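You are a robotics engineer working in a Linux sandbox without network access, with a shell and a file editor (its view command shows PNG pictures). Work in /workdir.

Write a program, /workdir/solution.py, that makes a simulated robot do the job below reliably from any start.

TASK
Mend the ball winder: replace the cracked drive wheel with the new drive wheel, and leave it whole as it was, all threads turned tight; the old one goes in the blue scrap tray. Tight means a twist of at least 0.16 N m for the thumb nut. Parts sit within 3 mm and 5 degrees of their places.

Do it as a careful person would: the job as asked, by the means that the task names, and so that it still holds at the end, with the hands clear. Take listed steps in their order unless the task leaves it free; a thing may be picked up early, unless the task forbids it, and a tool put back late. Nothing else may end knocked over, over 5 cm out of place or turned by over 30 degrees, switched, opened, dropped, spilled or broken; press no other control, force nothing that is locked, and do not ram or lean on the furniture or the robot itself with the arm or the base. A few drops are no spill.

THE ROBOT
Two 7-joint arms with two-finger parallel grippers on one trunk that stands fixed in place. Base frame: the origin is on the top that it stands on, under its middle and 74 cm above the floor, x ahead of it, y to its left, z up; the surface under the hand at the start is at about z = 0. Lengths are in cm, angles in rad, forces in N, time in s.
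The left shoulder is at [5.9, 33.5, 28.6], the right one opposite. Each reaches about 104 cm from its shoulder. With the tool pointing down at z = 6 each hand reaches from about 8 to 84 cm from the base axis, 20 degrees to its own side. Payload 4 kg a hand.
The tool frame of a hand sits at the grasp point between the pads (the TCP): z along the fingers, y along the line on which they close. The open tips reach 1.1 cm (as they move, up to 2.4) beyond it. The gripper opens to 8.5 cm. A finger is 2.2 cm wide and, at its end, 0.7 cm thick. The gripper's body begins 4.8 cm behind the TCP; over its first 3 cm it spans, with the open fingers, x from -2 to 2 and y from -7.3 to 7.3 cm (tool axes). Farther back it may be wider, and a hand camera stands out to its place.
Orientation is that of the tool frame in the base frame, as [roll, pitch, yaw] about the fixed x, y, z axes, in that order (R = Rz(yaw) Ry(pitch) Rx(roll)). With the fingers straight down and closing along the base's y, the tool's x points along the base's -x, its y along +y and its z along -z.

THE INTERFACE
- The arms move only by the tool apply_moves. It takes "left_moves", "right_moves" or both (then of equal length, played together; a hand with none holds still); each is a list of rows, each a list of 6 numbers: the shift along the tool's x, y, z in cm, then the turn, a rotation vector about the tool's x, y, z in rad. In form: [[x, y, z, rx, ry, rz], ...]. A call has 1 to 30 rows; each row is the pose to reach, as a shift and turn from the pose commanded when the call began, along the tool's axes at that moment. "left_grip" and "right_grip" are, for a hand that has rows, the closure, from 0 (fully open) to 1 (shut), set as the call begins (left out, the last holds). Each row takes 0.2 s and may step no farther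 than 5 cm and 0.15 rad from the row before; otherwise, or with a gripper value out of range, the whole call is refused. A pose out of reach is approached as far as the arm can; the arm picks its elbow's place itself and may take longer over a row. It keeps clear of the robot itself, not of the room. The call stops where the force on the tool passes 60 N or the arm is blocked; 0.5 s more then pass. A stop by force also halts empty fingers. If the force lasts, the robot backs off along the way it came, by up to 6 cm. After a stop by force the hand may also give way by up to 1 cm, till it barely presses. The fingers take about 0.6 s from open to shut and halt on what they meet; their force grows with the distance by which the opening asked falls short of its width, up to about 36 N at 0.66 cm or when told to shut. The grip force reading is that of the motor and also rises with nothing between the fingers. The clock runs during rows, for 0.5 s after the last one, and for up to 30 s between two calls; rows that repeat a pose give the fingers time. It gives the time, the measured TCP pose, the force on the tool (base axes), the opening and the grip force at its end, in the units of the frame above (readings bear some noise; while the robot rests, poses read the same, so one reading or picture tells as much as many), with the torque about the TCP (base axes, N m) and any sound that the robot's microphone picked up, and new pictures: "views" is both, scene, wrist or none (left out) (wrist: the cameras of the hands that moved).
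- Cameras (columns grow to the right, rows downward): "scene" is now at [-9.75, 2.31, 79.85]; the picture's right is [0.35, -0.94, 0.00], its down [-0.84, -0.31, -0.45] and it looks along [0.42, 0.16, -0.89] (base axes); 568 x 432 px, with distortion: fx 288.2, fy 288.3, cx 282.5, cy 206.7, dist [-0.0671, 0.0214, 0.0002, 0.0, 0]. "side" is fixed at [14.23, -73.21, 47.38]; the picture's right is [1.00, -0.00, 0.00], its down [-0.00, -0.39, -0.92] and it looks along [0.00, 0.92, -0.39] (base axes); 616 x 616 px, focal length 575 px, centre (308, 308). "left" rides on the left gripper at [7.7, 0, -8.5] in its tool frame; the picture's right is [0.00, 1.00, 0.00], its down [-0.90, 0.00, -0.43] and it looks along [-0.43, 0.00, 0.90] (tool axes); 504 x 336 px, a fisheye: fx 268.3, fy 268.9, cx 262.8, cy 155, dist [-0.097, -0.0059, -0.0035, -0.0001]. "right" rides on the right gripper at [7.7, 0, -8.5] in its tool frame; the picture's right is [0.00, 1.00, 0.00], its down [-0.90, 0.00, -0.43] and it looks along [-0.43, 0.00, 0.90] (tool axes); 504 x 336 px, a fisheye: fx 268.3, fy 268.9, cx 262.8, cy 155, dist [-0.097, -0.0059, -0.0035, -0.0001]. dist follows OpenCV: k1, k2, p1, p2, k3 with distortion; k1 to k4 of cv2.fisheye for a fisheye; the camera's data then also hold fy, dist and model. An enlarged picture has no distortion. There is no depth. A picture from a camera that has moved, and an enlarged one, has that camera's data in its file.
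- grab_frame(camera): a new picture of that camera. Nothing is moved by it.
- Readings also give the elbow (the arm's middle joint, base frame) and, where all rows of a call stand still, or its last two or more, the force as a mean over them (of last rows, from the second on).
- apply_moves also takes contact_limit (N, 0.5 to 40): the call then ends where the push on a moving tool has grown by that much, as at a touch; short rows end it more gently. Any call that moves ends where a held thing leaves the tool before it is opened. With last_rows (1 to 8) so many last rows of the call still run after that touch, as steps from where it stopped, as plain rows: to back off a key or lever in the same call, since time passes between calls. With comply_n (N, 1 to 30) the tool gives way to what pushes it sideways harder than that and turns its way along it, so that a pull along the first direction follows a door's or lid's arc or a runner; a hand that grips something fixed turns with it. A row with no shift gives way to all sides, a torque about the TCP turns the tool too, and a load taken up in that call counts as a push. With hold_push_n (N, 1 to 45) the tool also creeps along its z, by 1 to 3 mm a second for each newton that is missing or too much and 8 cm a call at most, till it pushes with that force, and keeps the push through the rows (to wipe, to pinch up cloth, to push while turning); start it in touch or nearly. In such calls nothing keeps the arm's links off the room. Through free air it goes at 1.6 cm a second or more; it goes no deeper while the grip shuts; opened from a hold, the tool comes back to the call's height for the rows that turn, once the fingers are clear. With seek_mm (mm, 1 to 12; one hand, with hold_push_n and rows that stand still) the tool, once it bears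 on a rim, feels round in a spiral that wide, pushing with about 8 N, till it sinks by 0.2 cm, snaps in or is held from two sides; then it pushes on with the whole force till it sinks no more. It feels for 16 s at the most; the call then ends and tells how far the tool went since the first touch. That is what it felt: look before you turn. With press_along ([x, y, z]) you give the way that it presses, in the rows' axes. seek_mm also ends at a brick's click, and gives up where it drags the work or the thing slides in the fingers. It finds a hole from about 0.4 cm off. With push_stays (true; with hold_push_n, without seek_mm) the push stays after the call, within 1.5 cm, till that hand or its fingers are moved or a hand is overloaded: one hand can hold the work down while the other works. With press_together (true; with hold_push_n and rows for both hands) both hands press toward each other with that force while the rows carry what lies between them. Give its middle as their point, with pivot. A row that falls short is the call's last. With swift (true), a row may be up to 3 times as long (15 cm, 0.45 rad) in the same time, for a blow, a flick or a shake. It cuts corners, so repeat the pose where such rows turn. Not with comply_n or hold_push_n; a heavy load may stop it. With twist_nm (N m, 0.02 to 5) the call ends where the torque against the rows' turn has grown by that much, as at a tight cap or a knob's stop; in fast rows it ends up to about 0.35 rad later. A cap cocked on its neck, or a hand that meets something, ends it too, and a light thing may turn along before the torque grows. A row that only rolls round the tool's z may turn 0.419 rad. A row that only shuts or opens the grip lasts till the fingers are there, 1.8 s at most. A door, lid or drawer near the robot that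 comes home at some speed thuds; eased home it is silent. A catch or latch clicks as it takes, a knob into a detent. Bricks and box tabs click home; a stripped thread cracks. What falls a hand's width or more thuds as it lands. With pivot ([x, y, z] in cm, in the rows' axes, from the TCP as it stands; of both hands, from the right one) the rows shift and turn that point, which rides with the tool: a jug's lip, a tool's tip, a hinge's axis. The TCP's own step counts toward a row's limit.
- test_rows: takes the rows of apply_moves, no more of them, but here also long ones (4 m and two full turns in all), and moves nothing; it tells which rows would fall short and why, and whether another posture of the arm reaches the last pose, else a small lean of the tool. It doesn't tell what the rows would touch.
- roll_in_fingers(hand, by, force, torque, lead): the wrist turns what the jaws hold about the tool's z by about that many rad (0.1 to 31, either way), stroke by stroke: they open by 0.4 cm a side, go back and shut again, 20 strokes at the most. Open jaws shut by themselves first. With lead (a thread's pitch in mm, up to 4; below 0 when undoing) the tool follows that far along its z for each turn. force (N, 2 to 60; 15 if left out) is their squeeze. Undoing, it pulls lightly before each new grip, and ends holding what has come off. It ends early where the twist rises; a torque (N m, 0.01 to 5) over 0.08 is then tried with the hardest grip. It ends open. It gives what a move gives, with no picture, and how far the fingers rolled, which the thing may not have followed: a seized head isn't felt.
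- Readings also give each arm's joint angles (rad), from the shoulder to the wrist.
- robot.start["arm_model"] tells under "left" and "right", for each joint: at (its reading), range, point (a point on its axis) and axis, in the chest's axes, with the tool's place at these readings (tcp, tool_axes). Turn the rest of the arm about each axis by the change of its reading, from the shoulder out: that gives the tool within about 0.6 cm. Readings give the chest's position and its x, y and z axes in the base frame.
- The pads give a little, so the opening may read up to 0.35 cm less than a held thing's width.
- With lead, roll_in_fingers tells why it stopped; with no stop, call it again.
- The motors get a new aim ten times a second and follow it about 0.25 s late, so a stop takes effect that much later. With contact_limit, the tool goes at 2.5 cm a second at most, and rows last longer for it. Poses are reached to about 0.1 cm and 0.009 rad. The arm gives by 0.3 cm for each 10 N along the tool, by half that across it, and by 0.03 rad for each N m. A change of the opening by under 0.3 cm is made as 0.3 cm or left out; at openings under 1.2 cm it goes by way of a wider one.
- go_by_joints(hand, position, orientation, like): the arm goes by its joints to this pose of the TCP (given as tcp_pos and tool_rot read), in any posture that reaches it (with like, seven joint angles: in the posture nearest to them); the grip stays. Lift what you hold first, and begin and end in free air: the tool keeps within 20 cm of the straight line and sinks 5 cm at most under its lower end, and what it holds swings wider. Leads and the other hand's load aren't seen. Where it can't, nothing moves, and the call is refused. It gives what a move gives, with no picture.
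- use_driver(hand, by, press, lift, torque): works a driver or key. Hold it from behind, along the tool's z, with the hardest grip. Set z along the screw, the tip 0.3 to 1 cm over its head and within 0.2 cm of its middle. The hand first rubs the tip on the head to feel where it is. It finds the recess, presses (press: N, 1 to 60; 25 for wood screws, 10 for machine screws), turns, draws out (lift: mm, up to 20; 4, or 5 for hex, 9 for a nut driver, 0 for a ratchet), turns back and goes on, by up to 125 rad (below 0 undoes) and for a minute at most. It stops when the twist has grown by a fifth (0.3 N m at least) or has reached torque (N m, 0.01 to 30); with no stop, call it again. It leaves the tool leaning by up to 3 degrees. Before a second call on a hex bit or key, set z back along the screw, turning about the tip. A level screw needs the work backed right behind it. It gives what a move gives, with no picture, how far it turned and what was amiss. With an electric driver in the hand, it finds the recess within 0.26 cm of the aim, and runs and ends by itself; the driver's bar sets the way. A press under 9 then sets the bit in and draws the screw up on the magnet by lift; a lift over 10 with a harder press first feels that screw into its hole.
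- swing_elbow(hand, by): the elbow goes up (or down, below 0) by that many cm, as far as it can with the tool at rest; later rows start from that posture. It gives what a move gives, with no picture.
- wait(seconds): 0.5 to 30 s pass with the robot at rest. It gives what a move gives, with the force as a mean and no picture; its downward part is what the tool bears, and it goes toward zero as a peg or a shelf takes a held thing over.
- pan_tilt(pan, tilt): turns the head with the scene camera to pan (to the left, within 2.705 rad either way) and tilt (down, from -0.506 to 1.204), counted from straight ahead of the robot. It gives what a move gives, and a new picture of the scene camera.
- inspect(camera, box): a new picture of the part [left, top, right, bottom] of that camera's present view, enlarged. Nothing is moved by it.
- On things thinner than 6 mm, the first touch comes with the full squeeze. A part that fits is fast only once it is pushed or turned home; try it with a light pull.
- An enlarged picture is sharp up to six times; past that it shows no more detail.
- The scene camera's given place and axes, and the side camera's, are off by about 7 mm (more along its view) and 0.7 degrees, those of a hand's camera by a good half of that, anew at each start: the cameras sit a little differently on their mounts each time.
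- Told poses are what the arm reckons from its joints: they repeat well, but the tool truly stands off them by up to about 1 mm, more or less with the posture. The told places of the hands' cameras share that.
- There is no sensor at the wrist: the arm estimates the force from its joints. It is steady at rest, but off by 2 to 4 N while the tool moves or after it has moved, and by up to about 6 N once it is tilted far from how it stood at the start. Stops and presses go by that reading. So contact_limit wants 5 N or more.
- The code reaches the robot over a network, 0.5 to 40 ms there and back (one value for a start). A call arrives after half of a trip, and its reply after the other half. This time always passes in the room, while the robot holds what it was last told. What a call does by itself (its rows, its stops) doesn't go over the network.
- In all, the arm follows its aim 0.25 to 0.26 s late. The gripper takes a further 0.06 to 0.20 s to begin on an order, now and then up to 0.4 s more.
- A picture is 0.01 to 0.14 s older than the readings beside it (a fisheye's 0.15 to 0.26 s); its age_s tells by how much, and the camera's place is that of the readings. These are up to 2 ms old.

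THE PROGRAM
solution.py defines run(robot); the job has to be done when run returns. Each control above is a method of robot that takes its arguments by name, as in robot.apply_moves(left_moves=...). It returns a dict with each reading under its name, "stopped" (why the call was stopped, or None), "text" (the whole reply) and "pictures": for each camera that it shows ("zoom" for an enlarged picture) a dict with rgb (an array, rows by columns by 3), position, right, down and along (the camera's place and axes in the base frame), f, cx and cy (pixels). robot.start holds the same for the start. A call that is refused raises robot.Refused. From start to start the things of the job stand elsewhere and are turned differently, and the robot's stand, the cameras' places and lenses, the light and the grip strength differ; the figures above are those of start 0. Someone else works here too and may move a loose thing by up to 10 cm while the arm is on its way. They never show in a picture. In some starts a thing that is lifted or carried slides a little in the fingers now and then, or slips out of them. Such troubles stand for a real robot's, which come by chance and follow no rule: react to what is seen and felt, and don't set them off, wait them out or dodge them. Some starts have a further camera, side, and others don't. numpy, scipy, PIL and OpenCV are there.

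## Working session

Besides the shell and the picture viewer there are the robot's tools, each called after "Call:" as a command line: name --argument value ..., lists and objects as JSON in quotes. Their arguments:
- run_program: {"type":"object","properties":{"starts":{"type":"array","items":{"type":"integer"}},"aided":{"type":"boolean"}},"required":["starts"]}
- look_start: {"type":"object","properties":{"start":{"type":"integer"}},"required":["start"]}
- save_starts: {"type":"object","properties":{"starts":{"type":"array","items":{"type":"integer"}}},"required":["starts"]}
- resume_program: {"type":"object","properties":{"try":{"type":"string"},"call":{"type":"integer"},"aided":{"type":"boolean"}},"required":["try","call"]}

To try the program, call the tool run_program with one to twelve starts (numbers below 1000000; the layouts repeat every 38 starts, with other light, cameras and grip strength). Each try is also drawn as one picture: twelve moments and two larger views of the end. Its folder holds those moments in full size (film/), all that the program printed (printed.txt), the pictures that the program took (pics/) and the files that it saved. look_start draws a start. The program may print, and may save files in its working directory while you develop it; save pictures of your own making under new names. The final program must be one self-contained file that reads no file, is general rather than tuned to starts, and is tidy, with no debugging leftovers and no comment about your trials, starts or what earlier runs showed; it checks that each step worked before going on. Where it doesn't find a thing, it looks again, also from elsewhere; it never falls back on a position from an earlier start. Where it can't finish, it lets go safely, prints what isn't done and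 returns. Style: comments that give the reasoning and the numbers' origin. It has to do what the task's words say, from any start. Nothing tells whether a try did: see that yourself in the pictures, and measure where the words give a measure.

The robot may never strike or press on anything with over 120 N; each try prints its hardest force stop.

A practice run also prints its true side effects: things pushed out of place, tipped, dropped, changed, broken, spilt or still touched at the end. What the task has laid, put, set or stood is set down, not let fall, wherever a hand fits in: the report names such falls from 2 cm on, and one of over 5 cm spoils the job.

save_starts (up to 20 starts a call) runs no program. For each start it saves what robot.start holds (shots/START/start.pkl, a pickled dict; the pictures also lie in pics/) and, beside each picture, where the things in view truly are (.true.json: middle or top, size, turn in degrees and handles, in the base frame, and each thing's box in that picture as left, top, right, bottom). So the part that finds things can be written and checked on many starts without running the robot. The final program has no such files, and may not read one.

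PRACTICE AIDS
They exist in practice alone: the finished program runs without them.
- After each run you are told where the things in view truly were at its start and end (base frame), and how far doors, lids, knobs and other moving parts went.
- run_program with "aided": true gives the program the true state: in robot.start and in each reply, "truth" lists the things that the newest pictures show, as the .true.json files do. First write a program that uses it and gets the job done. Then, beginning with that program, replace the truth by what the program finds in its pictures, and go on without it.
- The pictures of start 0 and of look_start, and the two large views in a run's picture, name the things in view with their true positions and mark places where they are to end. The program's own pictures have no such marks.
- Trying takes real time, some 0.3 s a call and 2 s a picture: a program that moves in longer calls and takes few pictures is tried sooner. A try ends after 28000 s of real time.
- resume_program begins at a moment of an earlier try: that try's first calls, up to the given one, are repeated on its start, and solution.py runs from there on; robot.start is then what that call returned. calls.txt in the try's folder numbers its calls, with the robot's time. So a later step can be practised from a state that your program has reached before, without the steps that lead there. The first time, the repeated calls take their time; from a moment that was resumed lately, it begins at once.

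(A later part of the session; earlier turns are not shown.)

```bash
cd /workdir && cat src/e_scene.py src/z_run.py; cat build.sh dbg.py x_torture.py
```

```text
# -------------------------------------------------------------------------------------------------
# The bench: where everything is, as last seen
# -------------------------------------------------------------------------------------------------

SEATED_FIT = 0.45


def turns_of(pose, period):
    """All the poses in which a part looks as it does in this one; 24 of them if it is round."""
    return np.array([pose @ upright(yaw=turn) for turn in np.arange(0, 2 * np.pi - 0.01, period or np.pi / 12)])


def resting_turns(part):
    """The ways in which a part comes to rest: upright; a small one on its side; the nut on its head."""
    turns = list(turns_of(np.eye(4), np.pi / 16 if part is CRANK else 2 * np.pi))
    if part in (NUT, COLLAR, CRANK):
        for side in (1, -1) if part is CRANK else (1,):
            step = np.pi / 16 if part is CRANK else np.pi / 6
            turns += [turn @ pose_of(turn=(side * np.pi / 2, 0, 0)) for turn in turns_of(np.eye(4), step)]
    return turns + [pose_of(turn=(np.pi, 0, 0))] * (part is NUT)


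DEBUG = False
class Bench:
    def __init__(self):
        self.room = Room()
        self.places = {}  # the poses of the winder, the tray and each part that lies loose
        self.stack = {}   # the pose on the winder of each part that sits on the axle

    def place_of(self, shape):
        return self.places[WINDER] @ self.stack[shape] if shape in self.stack else self.places[shape]

    def remove(self, part):
        self.places.pop(part, None)
        self.stack.pop(part, None)

    def things(self, but=()):
        return [(shape, self.place_of(shape)) for shape in (*self.places, *self.stack) if shape not in but]

    def space(self, but=(), floor=0.0):
        uprights = [(UPRIGHTS, self.places[WINDER])] if WINDER in self.places else []
        handle = [(HANDLE, self.place_of(CRANK))] if CRANK in self.stack and CRANK not in but[:1] else []
        return self.room.space(self.things(but) + uprights + handle, floor)

    def over_axle(self, pose):
        return apart(pose, self.places[WINDER]) < 1.2

    def space_at(self, part, pose):
        """The space in which a part is taken or let go at a pose: what it rests on is no obstacle."""
        return self.space([part, *([WINDER, *self.stack] if self.over_axle(pose) else [])], part.lowest(pose) + 0.3)

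    def group(self, shape):
        return [(shape, np.eye(4)), *(self.stack.items() if shape is WINDER else ())]

    def candidates(self, picture, shape, near, radius, count):
        marks = list(shape.marks)
        if shape is WINDER and OLD_WHEEL in self.stack:  # tells the winder's ends apart
            marks.append(("yellow", ring(3.3, OLD_WHEEL.seat + 1.4, 40)))
        if shape is WINDER and radius < 20:
            yaws = yaw_of(near) + np.arange(-0.5, 0.51, 0.1)
        else:
            yaws = yaw_of(near) + np.arange(0, {WINDER: 2 * np.pi, CRANK: 2 * np.pi, TRAY: np.pi / 2}.get(shape, 0.1), 0.13)
        return picture.spot(marks, near, radius, yaws, count)

    def match(self, picture, shape, near, radius, height_spread=0.03):
        """The best fit of an upright shape within `radius` of `near`, and its share."""
        others = self.things(but=[shape, *(self.stack if shape is WINDER else ())])
        starts = [near] + [pose for score, pose in self.candidates(picture, shape, near, radius, 2) if score > 0.35]
        fits = [fit([(picture, self.group(shape))], start, [1, 1, height_spread, 0, 0, 0.15], 0.8, others)
                for start in starts]
        pose, share = max(fits, key=lambda result: result[1] + picture.colour_score(shape.marks, result[0]))
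        return upright(*pose[:2, 3], near[2, 3], yaw_of(pose)), share

    def hub_turned(self, picture, pose):
        """A wheel's pose with its square hub turned as the picture shows it. The hub has the
        wheel's own colour, so its edges are faint and several turns are tried."""
        fits = [fit([(picture, [(HUB, np.eye(4))])], pose @ upright(yaw=turn), [0.02, 0.02, 0, 0, 0, 0.1], 0.12,
                    [(WINDER, self.places[WINDER])]) for turn in np.arange(-4, 5) * np.pi / 18]
        return max(fits, key=lambda result: result[1])[0]

    def look(self, camera, shape, near=None, radius=3.0):
        """Takes a close-up of the place where a thing should be, and notes where it really is.
        Gives the picture, or None if the thing isn't in it."""
        near = self.places[shape] if near is None else near
        by_hand = isinstance(camera, Hand)
        middle, size = {WINDER: ((-2, 0, 3), 9) if by_hand else ((-6, 0, 2), 12),
                        TRAY: ((0, 0, 1), 8), CRANK: ((2.5, 0, 1.5), 4.5)}.get(shape) or ((0, 0, 1), shape.radius)
        picture = camera.close_up(moved(near, middle), size + radius)
        if picture is None:
            return None
        # A hand's camera is calibrated; the head's may be a centimetre or two off along its view.
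        pose, share = self.match(picture, shape, near, radius, 0.03 if by_hand else 1.5)
        if share < CLEAR_FIT:
            return None
        if by_hand and shape in (OLD_WHEEL, NEW_WHEEL):
            pose = self.hub_turned(picture, pose)
        self.places[shape] = pose
        return picture

    def seated(self, picture, part):
        """The pose in which a close-up of the winder shows a part on the axle, or None."""
        winder = self.places[WINDER]
        local = self.stack.get(part, upright(z=part.seat))
        if part is CRANK:  # it turns freely
            starts = [local @ upright(yaw=turn) for turn in np.arange(24) * np.pi / 12]
        elif part is NUT:  # it may be anywhere along its thread
            starts = [upright(z=NUT.seat), upright(z=THREAD_START)]
        else:
            starts = [local]
        spread = [0.05, 0.05, 0.3 if part is NUT else 0.03, 0, 0, 0.2 if part is CRANK else 0]
        others = self.things(but=[part])
        best, best_share = None, SEATED_FIT
        for start in starts:
            pose, share = fit([(picture, [(part, np.eye(4))])], winder @ start, spread, 0.8 if part is CRANK else 0.3, others)
            if share > best_share and apart(pose, winder) < 0.3:
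                best, best_share = upright(z=pose[2, 3] if part is NUT else part.seat, yaw=yaw_of(pose) - yaw_of(winder)), share
                if part is CRANK:
                    break
        say('seated', part.name, P(best), round(best_share, 2), true_of(part))
        return best

    def note_turns(self, picture):
        """Notes how the wheel and the crank, which turn together on the axle, stand in a close-up
        of the winder, and how high the nut is."""
        for part in (CRANK, NUT):
            seen = self.seated(picture, part) if part in self.stack else None
            if seen is not None:
                self.stack[part] = seen
        for part in (OLD_WHEEL, NEW_WHEEL):
            if part in self.stack and CRANK in self.stack:
                self.stack[part] = upright(z=part.seat, yaw=yaw_of(self.stack[CRANK]))
            elif part in self.stack:
                turned = yaw_of(inverse(self.place_of(part)) @ self.hub_turned(picture, self.place_of(part)))
                if abs(wrap(turned, part.period)) > 0.12:  # the faint hub shows its turn only to about 0.06 rad
                    self.stack[part] = self.stack[part] @ upright(yaw=turned)

    def fallen(self, pictures, part, near, radius):
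        """The likely poses of a part that may lie in any way within `radius` of `near`, from pictures
        taken from two sides: best first, each with its share of edges."""
        others = self.things(but=[part])
        tops, step = self.room.tops(others), 0.1 + part.radius / 15
        places = np.mgrid[-radius:radius:step, -radius:radius:step].reshape(2, -1).T
        places = places[np.linalg.norm(places, axis=1) < radius] + near[:2, 3]
        poses = np.vstack([self.room.rest_on(tops, part, turn, places) for turn in resting_turns(part)])
        found = []
        for start in sweep(pictures, part, poses, 16):
            flat = self.room.settle(tops, part, start)
            spread = [0.3, 0.3, 0.3, 0.1, 0.1, 0.1] if flat is None else [0.3, 0.3, 0.05, 0, 0, 0.1]
            start = start if flat is None else flat
            level = pose_of(start[:3, 3])
            seen, share = fit([(picture, [(part, inverse(level) @ start)]) for picture in pictures], level, spread, 0.2, others)
            pose = seen @ inverse(level) @ start
            body = moved(pose, np.vstack([points[:, :3] for _, points in part.core]))
            merit = share + np.mean([picture.likeness(part, pose[None]) for picture in pictures])
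            merit -= np.mean(self.room.under(tops, body) > body[:, 2])  # it can't lie inside another thing
            merit -= 0.25 * (flat is None and 0.8 < tilt_of(pose) < 2.3)  # and seldom on edge on uneven ground
            if DEBUG: say('   cand', round(merit, 2), P(start), P(pose), round(share, 2))
            found.append((merit, pose, share))
        found.sort(key=lambda result: -result[0])
        say('fallen', part.name, *[(round(float(m), 2), P(p), round(s, 2)) for m, p, s in found[:2]], true_of(part))
        return [result[1:] for result in found]

    def parking(self, part, hands):
        """Poses on free places of the mat, near the axle, that each of these hands reaches upright."""
        cells = self.room.cells
        spare = self.space().distance[0] - (6 if part.period else 5)  # room for the part and open fingers
        cost = np.linalg.norm(cells - self.places[WINDER][:2, 3], axis=2) - 2 * np.minimum(spare, 3)
        cost[spare < 0] = np.inf
        for hand in hands:
            out = np.linalg.norm(cells - hand.shoulder[:2], axis=2)
            cost[(out < 28) | (out > 66)] = np.inf
        poses = []
        while len(poses) < 6 and np.isfinite(cost.min()):
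            cell = cells[np.unravel_index(cost.argmin(), cost.shape)]
            poses.append(turns_of(upright(*cell), 0))
            cost[np.linalg.norm(cells - cell, axis=2) < 5] = np.inf
        return np.reshape(poses, (-1, 4, 4))


def run(robot):
    Job(robot).mend()
#!/bin/bash
# build.sh            -> final program;  build.sh dbg [extra.py] -> with recorder
cd /workdir; cat src/[a-z]_*.py > solution.py
if [ "$1" = dbg ]; then cat dbg.py >> solution.py; [ -n "$2" ] && cat $2 >> solution.py; fi
python3 -c "import ast;ast.parse(open('solution.py').read())"


# ======== development only: record / replay ========
import pickle, time, os, json, traceback, sys
def _strip(r):
    r=dict(r); r['pictures']={k:dict(v,rgb=cv2.imencode('.png',np.ascontiguousarray(v['rgb']),[cv2.IMWRITE_PNG_COMPRESSION,1])[1]) for k,v in (r.get('pictures') or {}).items()}
    return r
class EndOfLog(Exception): pass
class Tape:
    def __init__(s,robot,folder=None,upto=0):
        s.robot=robot; s.log=[]; s.n=0; s.upto=upto; s.folder=folder; s.t0=time.time(); s.real={}
        s.Refused=robot.Refused if robot else type('Refused',(Exception,),{})
        if folder:
            s.old=pickle.load(open(folder+'/tape.pkl','rb')); s.start=s.dress(0)
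        else: s.start=robot.start
        s.log.append(s.old[0] if folder else ('start',{},_strip(s.start),None))
        s.truth={}; s.note(s.start)
    def note(s,r):
        for t in r.get('truth') or []: s.truth[t['name']]=t
    def dress(s,i):
        r=dict(s.old[i][2]); r['pictures']={k:dict(v,rgb=cv2.imdecode(v['rgb'],1)) for k,v in r['pictures'].items()}
        return r
    def __getattr__(s,name):
        def call(**k):
            s.n+=1
            if s.n<=s.upto:
                if s.n>=len(s.old): raise EndOfLog('end')
                if s.old[s.n][0]!=name: raise EndOfLog(f'call {s.n}: {name} instead of {s.old[s.n][0]}')
                r=s.dress(s.n); s.log.append(s.old[s.n]); s.note(r); return r
            if s.robot is None: raise EndOfLog('end')
            if s.n>2500 or time.time()-s.t0>5000: raise EndOfLog('budget')
            t=time.time(); r=getattr(s.robot,name)(**k); e=s.real.setdefault(name,[0,0.]); e[0]+=1; e[1]+=time.time()-t
            s.log.append((name,k,_strip(r),None)); s.note(r)
            if r.get('stopped'): say(f'   {name} stopped: {r["stopped"][:150]}')
            if name=='test_rows' and 'short' in r['text']: say('  ',r['text'][:300])
            return r
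        return call
TAPE=None
def P(p): return '(%.2f %.2f %.2f | %.1f tilt %.1f)'%(*p[:3,3],np.degrees(wrap(yaw_of(p))),np.degrees(tilt_of(p))) if p is not None else 'None'
def say(*a):
    if TAPE.robot is None: print(f'[{TAPE.n}]',*a)
    else:
        with open('log.txt','a') as f: print(f'[{TAPE.n}]',*a,file=f)
def D(a,b):
    d=inverse(a)@b; return '(%.2f %.2f %.2f | %.1f %.1f %.1f)'%(*d[:3,3],*np.degrees(turn_of(d)))
def trace(cls,name,show):
    if not hasattr(cls,name): return
    f=getattr(cls,name)
    def g(self,*a,**k):
        r=f(self,*a,**k); t=show(self,r,*a,**k)
        if t: say(name,t)
        return r
    setattr(cls,name,g)
TRUE={'ball winder':'ball winder base','scrap tray':'blue scrap tray','new wheel':'drive wheel','cracked wheel':'cracked drive wheel'}
def true_of(shape):
    t=TAPE.truth.get(TRUE.get(shape.name,shape.name))
    if not t: return ''
    c=np.array(t.get('centre',t.get('top')),float); y=np.radians(t['yaw']); o={'ball winder':5.8,'crank':-2.65}.get(shape.name,0)
    return ' true (%.2f %.2f %.1f | %.0f %s)'%(c[0]+o*np.cos(y),c[1]+o*np.sin(y),c[2],t['yaw'],t.get('tilt',''))
trace(Bench,'match',lambda s,r,pic,shape,near,*a,**k: f'{shape.name} {P(r[0])} share {r[1]:.2f} col {pic.colour_score(shape.marks,r[0]):.2f} moved {apart(r[0],near):.2f}'+true_of(shape))
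trace(Bench,'hub_turned',lambda s,r,*a: P(r))
trace(Hand,'calibrate',lambda s,r: f'{s.name} {r} {s.mount[:3,3].round(3)} {turn_of(s.mount).round(4)}')
_run=run
def run(robot):
    global TAPE
    TAPE=Tape(robot,*RESUME)
    try: (MAIN or _run)(TAPE)
    except EndOfLog as e: print('ended:',e)
    except Exception as e: say(traceback.format_exc()); print('EXC',repr(e))
    finally:
        if robot is not None: pickle.dump(TAPE.log,open('tape.pkl','wb')); pickle.dump(LOOKS,open('looks.pkl','wb'))
        print('calls',TAPE.n,'sim',[r[2]['time'] for r in TAPE.log if 'time' in r[2]][-1],'real',round(time.time()-TAPE.t0))
RESUME=(); MAIN=None
_match=Bench.match
def _rec(self,picture,shape,near,*a):
    r=_match(self,picture,shape,near,*a)
    if TAPE.robot is not None:
        t=TAPE.truth.get(TRUE.get(shape.name,shape.name))
        LOOKS.append(dict(n=TAPE.n,shape=shape.name,near=near,args=a,eye=picture.pose,result=r,truth=dict(TAPE.truth),
            blinds=[(s.prisms,p) for s,p in picture.blinds],places={k.name:v for k,v in self.places.items()},stack={k.name:v for k,v in self.stack.items()}))
    return r
Bench.match=_rec; LOOKS=[]
FALLS=[]
_fallen=Bench.fallen
def _recf(self,pics,part,near,radius):
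    r=_fallen(self,pics,part,near,radius)
    if TAPE.robot is not None:
        FALLS.append(dict(part=part.name,near=near,radius=radius,truth=TAPE.truth.get(TRUE.get(part.name,part.name)),result=r[:3],
            pics=[(_strip(dict(pictures={'a':p.data}))['pictures']['a'],p.pose,[(s.prisms,q) for s,q in p.blinds]) for p in pics],
            places={k.name:v for k,v in self.places.items()},stack={k.name:v for k,v in self.stack.items()},n=TAPE.n))
        pickle.dump(FALLS,open('drops.pkl','wb'))
    return r
Bench.fallen=_recf
# the real job, with parts dropped on purpose on their way
def MAIN(robot):
    rng=np.random.default_rng(int(abs(robot.start['pictures']['scene']['position'][0])*1e4)+SEED)
    j=Job(robot); b=j.bench; S={'step':0,'armed':False}
    plan=set(rng.choice(8,NDROPS,replace=False,p=np.array(WEIGHTS)/sum(WEIGHTS))); say('PLAN',plan)
    follow=Hand.follow
    def drop_follow(self,poses,gap=None):
        if S['armed'] and self.load and len(poses)>3:
            S['armed']=False
            want=rng.choice([rng.uniform(0,3),rng.uniform(3,7),rng.uniform(7,20)])
            dense=np.vstack([self.path(a,c,self.twist(a),0.7) for a,c in zip([self.pose,*poses],poses)])
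            i=int(np.argmin(np.abs(apart(dense,b.places[WINDER])-want)+1e-3*(dense[:,2,3]<12)))
            k=int(np.argmin(np.linalg.norm(poses[:,:3,3]-dense[i,:3,3],axis=1)))
            follow(self,np.vstack([poses[:max(k-1,0)],self.path(poses[k-2] if k>1 else self.pose,dense[i],self.twist(dense[i]),3)]))
            keep=self.load,self.hold,self.width; say('DROP',self.load.name,P(self.held),'%.1f from axle'%apart(self.held,b.places[WINDER])); self.carry(None)
            rest=poses[k+1:k+3]
            try: follow(self,rest if len(rest) else self.pose[None],keep[2]+1.5)
            except Trouble: pass
            self.carry(keep[0],keep[1],99)
            raise Trouble('dropped '+keep[0].name)
        follow(self,poses,gap)
    Hand.follow=drop_follow
    def arm(name):
        f=getattr(j,name)
        def g(part):
            n={'take_off':{NUT:0,COLLAR:1,CRANK:2},'scrap':{OLD_WHEEL:3},'put_on':{NEW_WHEEL:4,CRANK:5,COLLAR:6,NUT:7}}[name][part]
            if n in plan: plan.remove(n); S['armed']=True
            f(part)
        g.__name__=name; setattr(j,name,g)
    for name in('take_off','scrap','put_on'): arm(name)
    j.mend(); print('DONE')
SEED=0; NDROPS=3; WEIGHTS=[2,2,2,1,1,2,2,2]
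```

```bash
cd /workdir && sed -n 1,300p src/f_job.py
```

```text
# -------------------------------------------------------------------------------------------------
# The job
# -------------------------------------------------------------------------------------------------

OVER_AXLE = 10.4  # for the foot of a carried part: clear of the axle and of the crank's handle at 9.0
HOVER = 6.2       # from this high over a grip the hand's camera has the part in the middle of its view
OPENING = 2.0     # how much wider than a part the fingers open
STROKE = 4.4      # rad: one turn of the wrist at the nut, well within its stops
TOUCH = 7.0       # N: just over the 2 to 4 N by which the force reading wanders in a move
TIGHT = 0.16      # N m, as the task asks


class Grip:
    """A way to take a part: the tool's pose in the part's frame, the width between the pads, the
    poses to which the part may go in it, and how much this way is disliked."""

    def __init__(self, pose, width, goals, cost):
        self.pose, self.width, self.goals, self.cost = pose, width, goals, cost


def upright_grips(part, goals, leans=None):
    """The pads' middle lies over the bore, with the lowest corner of their 2.2 cm wide tips at the
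    part's holding height. A hand leans only where it has to: near its own shoulder, or at the end of
    its reach; and little on the flat nut and collar."""
    for lean in leans or ([0, 0.15, -0.15] if part.radius < 2 else np.arange(-4, 5) * 0.11):
        for heading in np.arange(0, 2 * np.pi - 0.01, min(part.period, np.pi) or np.pi / 12):
            pad = tool_pose((0, 0, part.hold + 0.65 * np.cos(lean) + 1.1 * abs(np.sin(lean))), heading, lean)
            yield Grip(pad @ pose_of((0, 0, 0.65 - fingertip(part.width))), part.width, goals, 8 * abs(lean))


def righting_grips(part, place, parking):
    """Grips that turn a part which lies on its side or head toward upright: the hand takes it
    leaning one way and leaves it leaning the other. The hand's camera allows 0.77 rad either way.
    That stands a nut from its head on its rim; and a part left past its balance topples upright.
    The last way only moves the part, to where there is room for the others."""
    pivot, width = {NUT: ((0, 0, 0.85), NUT.width), COLLAR: ((0, 0, 0.45), COLLAR.width), CRANK: ((5.79, 0, 3.1), 1.96)}[part]
    pivot, on_head = moved(place, pivot), tilt_of(place) > 2.4
    height = pivot[2] - part.lowest(place) - 0.15  # for the pads' lowest corner
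    for bearing in np.arange(24) * np.pi / 12 if on_head else [np.arctan2(place[1, 2], place[0, 2])]:
        frame = upright(*pivot, bearing)
        for lean, turn, cost in [(0.73, 1.5, 0), (0, 0, 9)] if on_head else [(0.55, 1.2, 0), (0.3, 1.0, 1), (0, 0.77, 3)]:
            depth = np.clip((height - 1.1 * np.sin(lean)) / np.cos(lean), 0.2, 0.5)
            shift = np.clip(1.1 - (height - depth * np.cos(lean)) / np.sin(lean), 0, 0.9) if lean else 0
            left = pose_of(turn=(0, -turn, 0)) @ inverse(frame) @ place
            corners = moved(pose_of(turn=(0, lean - turn, 0)), [(side - shift, 0, -depth) for side in (1.1, -1.1)])
            goals = parking @ raised(left, -min(part.lowest(left), corners[:, 2].min() - 0.2))
            for heading in (0, np.pi):
                tool = frame @ pose_of(turn=(0, lean, 0)) @ tool_pose((-shift, 0, fingertip(width) - depth), heading)
                yield Grip(inverse(place) @ tool, width, goals, cost)


class Job:
    def __init__(self, robot):
        self.link = Link(robot)
        self.head = Camera(self.link, "scene")
        self.hands = [Hand(self.link, "left"), Hand(self.link, "right")]
        self.bench = Bench()
        self.crank_yaw = None  # how the crank stood on the winder
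        self.last_held = None  # where a part was last let go or lost

    # Getting about

    def travel(self, hand, goal, gap=None):
        """Takes the first free way that the robot confirms. Close to the other arm, a hand may have
        to step aside before it can rise."""
        space, balls = self.bench.space(), hand.balls(max(hand.gap, gap or 0), hand.load, hand.hold)
        for aside in [None, (0, 4 * hand.outward), (4, 0), (-4, 0), (0, -4 * hand.outward)]:
            start = upright(*aside) @ hand.pose if aside else hand.pose
            poses = hand.route(start, goal, hand.winding(), space, balls, 3.0 if hand.load else 4.5)
            if poses is None or aside and space.clearance(start[None], balls)[0] < 0.5:
                continue
            poses = np.vstack([[start], poses]) if aside else poses
            if hand.can_follow(poses):
                hand.follow(poses, gap)
                hand.rest()
                return
        raise Trouble(f"the {hand.name} hand has no free way")

    def stand_by(self, hand):
        """Takes a hand out of the way: high up and outward, but over the mat, so short of any wall."""
        if not hand.waiting:
            aside = np.clip(self.bench.room.mat_ends(hand.outward) - 15 - abs(hand.shoulder[1]), 0, 26)
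            bearing = hand.outward * np.arcsin(aside / 32)
            self.travel(hand, tool_pose(hand.shoulder + (32 * np.cos(bearing), 32 * np.sin(bearing), 9), bearing))
            hand.waiting = True

    def other(self, hand):
        return self.hands[hand is self.hands[0]]

    # Finding things

    def viewpoints(self):
        """Cameras to search with: first as they stand, then from other places."""
        yield from sorted([self.head, *self.hands], key=lambda camera: getattr(camera, "waiting", False))
        for hand in self.hands:
            if not hand.load:
                self.stand_by(hand)
        for pan in (0.6, -0.6, 0.0):
            self.link("pan_tilt", pan=pan, tilt=1.15)
            yield self.head
        for hand in self.hands:
            if not hand.load and not self.other(hand).load:
                for x, y in ((38, 33), (36, 12), (26, 0)):
                    heading = np.arctan2(hand.outward * y - hand.shoulder[1], x - hand.shoulder[0])
                    self.travel(hand, tool_pose((x, hand.outward * y, 33), heading))
                    yield hand
                self.stand_by(hand)

    def search(self, shape, near=np.eye(4), radius=75):
        """Looks for a thing in whole pictures, and checks each likely place in a close-up: wool and
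        the leaflet's drawings can look alike from afar."""
        self.bench.places.pop(shape, None)
        for camera in self.viewpoints():
            picture = camera.overview()
            for score, pose in self.bench.candidates(picture, shape, near, radius, 3):
                if score > 0.7 and self.bench.look(camera, shape, pose, 2.0):
                    self.bench.room.explain(shape, self.bench.places[shape])
                    return
        raise Impasse(f"I can't find the {shape.name}")

    def survey(self):
        for camera in (self.head, *self.hands):
            self.bench.room.carve(camera.picture(camera.lens))
        for hand in sorted(self.hands, key=lambda hand: -hand.outward * hand.pose[1, 3]):  # the outer one first
            self.stand_by(hand)
            if not (hand.calibrate() or hand.calibrate()):
                raise Impasse(f"the {hand.name} camera doesn't show its fingers")
            hand.waiting = True
        for camera in (self.head, *self.hands):
            self.bench.room.carve(camera.overview())
        self.bench.stack = {part: upright(z=part.seat) for part in (OLD_WHEEL, CRANK, COLLAR, NUT)}
        for shape in (WINDER, TRAY, NEW_WHEEL):
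            self.search(shape)

    def locate(self, hand, shape):
        """Checks from close by where a thing is. Gives the picture if it is still within 3 cm of
        where it was; if not, somebody has moved it, and it is looked for."""
        before = self.bench.places[shape]
        picture = self.bench.look(hand, shape)
        if picture is None and not isinstance(shape, Part):
            picture = self.bench.look(hand, shape, radius=11)
        if picture is None:
            self.last_held = before
            self.find(shape, before) if isinstance(shape, Part) else self.search(shape)
            return None
        if shape is WINDER and not hand.load:  # a part in the fingers hides the axle
            self.bench.note_turns(picture)
        return picture if apart(before, self.bench.places[shape]) < 3 else None

    # Choosing a grip

    def ranked(self, part, place, grips):
        """Each grip with each hand that can do it and its best goal, best first. If need be the fingers
        go down closer to a thing than their rough model allows: that way is guarded by touch."""
        grips, ways = [grip for grip in grips if len(grip.goals)], []
        if not grips:
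            return ways
        here, there = self.bench.space_at(part, place), self.bench.space_at(part, grips[0].goals[0])
        load = None if self.bench.over_axle(grips[0].goals[0]) else part  # the axle has room for its parts
        for grip in grips:
            for hand in self.hands:
                start, opening = place @ grip.pose, grip.width + OPENING
                cost = hand.strain(start[None], here, hand.balls(opening), least_gap=-0.5)
                cost = cost + hand.strain(grip.goals @ grip.pose, there, hand.balls(opening, load, inverse(grip.pose)))
                cost += grip.cost + 0.7 * hand.waiting + 0.03 * apart(grip.goals, place) + 0.1 * abs(hand.twist(start))
                ways.append((cost.min(), hand, grip, grip.goals[cost.argmin()]))
        return [way[1:] for way in sorted(ways, key=lambda way: way[0]) if np.isfinite(way[0])]

    def choose(self, part, place, grips):
        """The best way that the robot confirms from end to end, as (hand, grip, goal), or None."""
        space = self.bench.space(but=[part])
        for hand, grip, goal in self.ranked(part, place, grips)[:24]:
            self.stand_by(self.other(hand))
            start, end = place @ grip.pose, goal @ grip.pose
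            over_end = raised(end, OVER_AXLE - goal[2, 3] if self.bench.over_axle(goal) else 3)
            reach = hand.route(hand.pose, raised(start, HOVER), hand.winding(), space, hand.balls(grip.width + OPENING), 4)
            carry = hand.route(start, over_end, hand.twist(start), space, hand.balls(grip.width, part, inverse(grip.pose)), 4)
            if reach is not None and carry is not None and hand.can_follow(reach, [start], carry, [end]):
                say('CHOSE', hand.name, part.name, 'lean', round(np.pi - tilt_of(start), 2), round(np.pi - tilt_of(end), 2), 'twist', hand.twist(start).round(2), hand.twist(end).round(2), 'slack', hand.slack(start).round(1), hand.slack(end).round(1), P(goal))
                return hand, grip, goal
        return None

    # Taking and leaving

    def take(self, part, goals, leans=None):
        """Grips an upright part so that it can go to one of the goals. Gives the hand, or None if
        there is no such grip."""
        bench = self.bench
        for _ in range(5):
            expected = bench.place_of(part)
            way = self.choose(part, expected, upright_grips(part, goals, leans))
            if way is None:
                return None
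            hand, grip, _ = way
            self.travel(hand, raised(expected @ grip.pose, HOVER), part.width + OPENING)
            if not self.locate(hand, WINDER if part in bench.stack else part):
                continue
            place = bench.place_of(part)
            turned = wrap(yaw_of(place) - yaw_of(expected), part.period) if part.period else 0
            place = upright(*place[:3, 3], yaw_of(expected) + turned)
            if abs(turned) < 0.1 and apart(place, expected) < 1:
                self.grasp(hand, part, place, grip)
                return hand
        raise Trouble(f"the {part.name} doesn't stay where I see it")

    def grasp(self, hand, part, place, grip):
        goal = place @ grip.pose
        hand.go(raised(goal, HOVER - 1))
        if not hand.rise(goal[2, 3] - hand.pose[2, 3], 0.5, contact_limit=TOUCH):
            raise Trouble(f"the fingers have touched something over the {part.name}")
        hand.go(goal)
        hand.set_gap(0)
        say('gap', hand.gap)
        if abs(hand.gap - grip.width) > 0.4:
            raise Trouble(f"the fingers have missed the {part.name}")
        # The pads draw the part to the middle between them, and square it.
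        miss = inverse(hand.pose) @ goal
        hand.carry(part, pose_of(miss[:3, 3] * [1, 0, 1], turn_of(miss) * [0, 1, 0]) @ inverse(grip.pose), grip.width)

    def lift(self, hand):
        """Draws the gripped part straight up, off the axle if it sits there."""
        start = hand.pose
        height = max(OVER_AXLE - hand.held[2, 3], 1.5) if self.bench.over_axle(hand.held) else 1.5
        if not hand.rise(height, 0.5, contact_limit=15):
            part = hand.load
            hand.go(start)
            self.let_go(hand)
            raise Trouble(f"the {part.name} doesn't come free")
        self.bench.remove(hand.load)

    def aim(self, hand, goals):
        """Of these poses for the part in the fingers, the one that suits the arm best."""
        if len(goals):
            poses = goals @ inverse(hand.hold)
            balls = hand.balls(hand.width + OPENING, None if self.bench.over_axle(goals[0]) else hand.load, hand.hold)
            cost = hand.strain(poses, self.bench.space_at(hand.load, goals[0]), balls)
            cost += 0.03 * apart(goals, hand.held) + 0.1 * np.abs(hand.twist(poses) - hand.winding())
            if np.isfinite(cost).any():
                return goals[cost.argmin()]
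        raise Trouble(f"the {hand.name} hand can't bring the {hand.load.name} there")

    def bring(self, hand, goals, height, onto=None):
        """Carries the part in the fingers till its foot is `height` over one of the goals, and
        gives that goal. With `onto`, the goals are poses on that thing, which is checked from there."""
        for _ in range(4):
            base = self.bench.places[onto] if onto else np.eye(4)
            goal = self.aim(hand, base @ goals)
            self.travel(hand, raised(goal, height) @ inverse(hand.hold))
            hand.check_hold()
            if onto is None:
                return goal
            if self.locate(hand, onto):
                seen = self.bench.places[onto]
                if onto is TRAY:  # its four sides look alike
                    seen = upright(*seen[:3, 3], yaw_of(base))
                return seen @ inverse(base) @ goal
        raise Trouble(f"the {onto.name} doesn't stay where I see it")

    def let_go(self, hand):
        """Opens the fingers and draws them straight up. Gives the pose in which the part was left."""
        self.last_held = hand.held
        hand.carry(None)
        hand.set_gap(hand.gap + OPENING)
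        hand.rise(HOVER + 0.3, 1.5)
        hand.rest()
        return self.last_held

    def lower(self, hand, goal, height):
        """Lowers the part in the fingers from `height` over a goal, till it bears on what is there."""
        hand.go(raised(goal, height) @ inverse(hand.hold))
        hand.rise(goal[2, 3] - 0.15 - hand.held[2, 3], 0.2, contact_limit=TOUCH)
        say('down', P(hand.held), hand.read('force'))

    def set_down(self, hand, goals, onto=None):
        part = hand.load
        goal = self.bring(hand, goals, 5 if onto else 3, onto)
        self.lower(hand, goal, 2.4 if onto else 1.5)
        if hand.held[2, 3] > goal[2, 3] + 0.5:
            raise Trouble(f"something lies under the {part.name}")
        left = self.let_go(hand)
        if not self.bench.look(hand, part, upright(*left[:2, 3], goal[2, 3], yaw_of(left)), 1.5):
            raise Trouble(f"the {part.name} doesn't lie where I left it")

    def fetch(self, part, goals, onto):
        """Lifts a part with a hand that can bring it to one of the goals. Where neither can do
        both, one hand first sets it down where both reach it."""
        for _ in range(3):
            between = None
            hand = self.take(part, self.bench.places[onto] @ goals)
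            if hand is None:
                between = self.bench.parking(part, self.hands)
                hand = self.take(part, between)
            if hand is None:
                break
            hand.note_hold()
            self.lift(hand)
            if between is None:
                return hand
```

```bash
cd /workdir && sed -n 301,570p src/f_job.py
```

```text
            self.set_down(hand, between)
        raise Impasse(f"I can't reach the {part.name}")

    # The thumb nut

    def stroke(self, hand, by, step=0.41):
        """Takes a new grip on the nut and turns it by one sweep of the wrist, clockwise above 0,
        following its thread. Tells whether it turned freely."""
        hand.carry(None)
        hand.set_gap(NUT.width + 1.1)
        hand.roll(hand.winding() - by / 2)
        hand.set_gap(0)
        if abs(hand.gap - NUT.width) > 0.4:
            raise Trouble("the fingers have missed the thumb nut")
        foot = hand.held[2, 3]
        sink = np.clip(by * PITCH / (2 * np.pi), min(foot - THREAD_START - 0.1, 0), max(foot - NUT.seat + 0.05, 0))
        free = hand.roll(by, sink, step, twist_nm=0.3 if by > 0 else 1.0)
        say('stroke', hand.gap, hand.read('force'), hand.read('ft_torque'), hand.read('tcp_pos'), round(hand.winding(), 2))
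        return free

    def strokes_to(self, hand, height):
        return abs(hand.held[2, 3] - height) / PITCH * 2 * np.pi / STROKE

    def unscrew(self, hand):
        """Turns the nut off its thread. A lift of 5 mm tells when it is off: while the thread still
        holds, the winder's weight pulls back with about 15 N."""
        for _ in range(18):
            self.stroke(hand, -STROKE)
            if self.strokes_to(hand, THREAD_START + 0.1) < 1:
                pull = hand.read("force")[2]
                hand.rise(0.5, 0.15)
                say('pull', pull - hand.read("force")[2], hand.read('tcp_pos'))
                if pull - hand.read("force")[2] < 6:
                    hand.carry(NUT, hand.hold, NUT.width)
                    return
                hand.rise(-0.5, 0.15)
        raise Trouble("the thumb nut doesn't come off its thread")

    def twist_borne(self, hand):
        """Turns a little further against the nut, and measures at rest how hard: the reading's
        offset changes with every move, so it is compared with that after the fingers open."""
        hand.set_gap(0)
        hand.roll(0.08)
        hand.rest()
        loaded = hand.read("ft_torque")[2]
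        hand.set_gap(NUT.width + 1.1)
        hand.rest()
        say('tight', loaded - hand.read("ft_torque")[2])
        return loaded - hand.read("ft_torque")[2]

    def screw_down(self, hand):
        """Past its seat the nut resists by 1.35 N m a radian. The aim is well over what the task
        asks, as the reading is good to about 0.05 N m only; the pads slip before the thread strips."""
        for _ in range(24):
            near = self.strokes_to(hand, NUT.seat) < 2  # slowly from here on: a stop comes late
            if self.stroke(hand, STROKE, 0.15 if near else 0.41) and not near:
                continue
            for _ in range(4):
                twist = self.twist_borne(hand)
                if twist > TIGHT + 0.12:
                    return
                if twist < 0.1:
                    break
        raise Trouble("the thumb nut doesn't get tight")

    # Putting a part on the axle

    def slide_on(self, hand, seat):
        """Lowers the part in the fingers along the axle. It has only about 0.5 mm of play, so it may
        catch on the axle's tip, its shoulder or the hub; then the hand feels for the way on."""
        hand.rise(seat - 0.1 - hand.held[2, 3], 0.25, contact_limit=TOUCH)
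        say('on', P(hand.held), hand.read('force'))
        for _ in range(3):
            if hand.held[2, 3] < seat + 0.25:
                return
            down = [float(value) for value in -hand.pose[2, :3]]
            hand.move({f"{hand.name}_moves": [[0] * 6] * 5}, hold_push_n=8, seek_mm=3, press_along=down)
            say('sought', P(hand.held), hand.read('force'))
        if hand.held[2, 3] > seat + 0.25:
            raise Trouble(f"the {hand.load.name} doesn't slide down the axle")

    # Parts that have fallen

    def views_of(self, place, radius, lowest):
        """Pictures of what lies within `radius` of a place, from two sides, with the tool at least
        `lowest` over the mat."""
        shifts = [(0, 0), (5, 0), (-5, 0), (0, 5), (0, -5), (12, 0), (-12, 0)]
        poses = np.array([tool_pose((*(place[:2, 3] + shift), lowest + up), heading, lean) for shift in shifts
                          for up in (0, 4, 8) for lean in (0, 0.3, -0.3) for heading in np.arange(12) * np.pi / 6])
        cost = 0.4 * apart(poses, place) + 0.25 * poses[:, 2, 3] + 30 * (1 + poses[:, 2, 2])
        space = self.bench.space()
        hand, cost = min(((hand, cost + hand.strain(poses, space, hand.balls(8.5)) + hand.waiting
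                           + 0.1 * np.abs(hand.twist(poses) - hand.winding())) for hand in self.hands),
                         key=lambda option: np.sort(option[1])[:20].sum())
        self.stand_by(self.other(hand))
        pictures = []
        for _ in range(8):
            best = cost.argmin()
            if len(pictures) == 2 or not np.isfinite(cost[best]):
                break
            try:
                self.travel(hand, poses[best], 8.5)
            except Trouble:
                cost[best] = np.inf
                continue
            pictures += filter(None, [hand.close_up(np.r_[place[:2, 3], max(place[2, 3], 1.5)], radius)])
            cost[np.linalg.norm(moved(poses, [hand.mount[:3, 3]])[:, 0] - hand.eye()[:3, 3], axis=1) < 11] = np.inf
        return pictures

    def guesses(self, part, near):
        """Places at which a lost part seems to lie: first around where it was last, then anywhere.
        One that has landed on the axle's tip stands 13 cm high, so the fingers stay above that."""
        for x, y in ((0, 0), (8, 14), (8, -14), (-14, 0)):
            middle = upright(*(near[:2, 3] + (x, y)))
            pictures = self.views_of(middle, 16, 16)
            yield from [pose for pose, _ in self.bench.fallen(pictures, part, middle, 16)[:5]] if pictures else []
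        for camera in self.viewpoints():
            found = self.bench.candidates(camera.overview(), part, np.eye(4), 75, 3)
            yield from [pose for score, pose in found if score > 0.55]

    def examine(self, part, near):
        """The pose of a lost part, from close-ups of each likely place."""
        tried = []
        for guess in self.guesses(part, near):
            if len(tried) < 16 and all(apart(guess, other) > 1.5 for other in tried):
                tried.append(guess)
                top = moved(guess, np.vstack(part.corners))[:, 2].max()
                pictures = self.views_of(guess @ upright(x=2.5 * (part is CRANK)), min(part.radius, 5) + 2.5, top + 6)
                for pose, share in self.bench.fallen(pictures, part, guess, 1 + part.radius / 2)[:1] if pictures else []:
                    if share > CLEAR_FIT:
                        return pose
        raise Impasse(f"I can't find the {part.name}")

    def find(self, part, near):
        """Finds a part that has fallen or been moved, and handles it till it stands upright on the mat."""
        bench = self.bench
        bench.remove(part)
        for _ in range(6):
            place = self.last_held = self.examine(part, near)
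            if tilt_of(place) < 0.06 and place[2, 3] < TRAY_FLOOR + 0.2:
                bench.places[part] = upright(*place[:2, 3], TRAY_FLOOR * (place[2, 3] > 0.2), yaw_of(place))
                return
            bench.places[part] = place
            parking = np.vstack([bench.parking(part, [hand]) for hand in self.hands])
            bench.remove(part)
            if tilt_of(place) < 0.8:
                grips = upright_grips(part, parking)
            elif part is NUT or (part in (COLLAR, CRANK) and tilt_of(place) < 2.4):
                grips = righting_grips(part, place, parking)
            else:
                raise Impasse(f"the {part.name} has fallen so that I can't grip it")
            way = self.choose(part, place, grips)
            if way is None:
                raise Impasse(f"the {part.name} has fallen where I can't reach it")
            hand, grip, goal = way
            self.travel(hand, raised(place @ grip.pose, HOVER), grip.width + OPENING)
            self.grasp(hand, part, place, grip)
            self.lift(hand)
            self.travel(hand, raised(goal, 3) @ inverse(hand.hold))
            self.lower(hand, goal, 1.5)
            near = self.let_go(hand)
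        raise Impasse(f"the {part.name} doesn't stay upright")

    def free_hands(self):
        """Sets down what a hand still holds, and takes the fingers up clear of everything."""
        for hand in self.hands:
            if hand.load:
                self.bench.remove(hand.load)
                self.last_held = hand.held
                if hand.holds:
                    self.lift(hand)
                    lying = inverse(upright(*hand.held[:2, 3], hand.load.lowest(hand.held))) @ hand.held
                    goal = self.aim(hand, self.bench.parking(hand.load, [hand]) @ lying)
                    self.travel(hand, raised(goal, 3) @ inverse(hand.hold))
                    self.lower(hand, goal, 2.5)
                    self.let_go(hand)
                hand.carry(None)
            if not hand.waiting:
                hand.set_gap(max(hand.gap, 4.5))
                hand.rise(max(16 - hand.pose[2, 3], 0))

    # The steps. Each starts from the state that the bench is in, so it can be tried again.

    def take_off(self, part):
        if part not in self.bench.stack:
            return
        hand = self.take(part, np.vstack([self.bench.parking(part, [hand]) for hand in self.hands]), [0] * (part is NUT))
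        if hand is None:
            raise Impasse(f"I can't reach the {part.name}")
        if self.crank_yaw is None:
            self.crank_yaw = yaw_of(self.bench.stack[CRANK])
        if part is NUT:
            self.unscrew(hand)
        hand.note_hold()
        self.lift(hand)
        self.set_down(hand, self.bench.parking(part, [hand]))

    def scrap(self, part):
        goals = turns_of(upright(z=TRAY_FLOOR), 0)
        self.set_down(self.fetch(part, goals, TRAY), goals, TRAY)

    def put_on(self, part):
        bench = self.bench
        seat, yaw = THREAD_START if part is NUT else part.seat, self.crank_yaw
        if part is CRANK:  # its square hole has to meet the hub
            yaw += wrap(yaw_of(bench.stack[NEW_WHEEL]) - yaw, np.pi / 2)
        goals = turns_of(upright(z=seat, yaw=yaw), part.period)
        hand = self.fetch(part, goals, WINDER)
        goal = self.bring(hand, goals, OVER_AXLE - seat, WINDER)
        hand.go(raised(goal, AXLE_TOP + 0.5 - seat) @ inverse(hand.hold))
        say('goal', P(goal))
        self.slide_on(hand, seat)
        left = self.let_go(hand)
        bench.stack[part] = upright(z=seat, yaw=yaw_of(left) - yaw_of(bench.places[WINDER]))
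        picture = self.locate(hand, WINDER)
        if picture is None or bench.seated(picture, part) is None:
            bench.remove(part)
            raise Trouble(f"the {part.name} doesn't sit on the axle")

    def turn_back(self, part):
        """Turns the crank to where it stood, if handling the other parts has turned it."""
        bench = self.bench
        if abs(wrap(yaw_of(bench.stack[part]) - self.crank_yaw)) > 0.06:
            goal = upright(z=part.seat, yaw=self.crank_yaw)
            hand = self.take(part, bench.places[WINDER] @ goal[None])
            if hand:
                hand.go(bench.places[WINDER] @ goal @ inverse(hand.hold))
                self.let_go(hand)
                self.locate(hand, WINDER)

    def tighten(self, part):
        if part not in self.bench.stack:
            self.put_on(part)
        hand = self.take(part, turns_of(self.bench.place_of(part), 0), [0])
        if hand is None:
            raise Impasse("I can't reach the thumb nut")
        self.screw_down(hand)
        self.let_go(hand)
        self.bench.stack[part] = upright(z=part.seat)
        if self.locate(hand, WINDER) is None or self.bench.stack[part][2, 3] > part.seat + 0.25:
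            raise Trouble("the thumb nut has stuck short of its seat")

    def mend(self):
        self.survey()
        for step, part in [(self.take_off, NUT), (self.take_off, COLLAR), (self.take_off, CRANK), (self.scrap, OLD_WHEEL),
                           (self.put_on, NEW_WHEEL), (self.put_on, CRANK), (self.put_on, COLLAR), (self.put_on, NUT),
                           (self.turn_back, CRANK), (self.tighten, NUT)]:
            say('=====', step.__name__, part.name)
            for attempt in range(6):
                try:
                    if attempt:
                        self.free_hands()
                    if part not in (*self.bench.places, *self.bench.stack):
                        self.find(part, self.last_held)
                    step(part)
                    break
                except Trouble as trouble:
                    print(f"Trouble: {trouble}")
                    say(f"TROUBLE: {trouble}")
            else:
                raise Impasse("too many troubles")
        for hand in self.hands:
            self.stand_by(hand)
```

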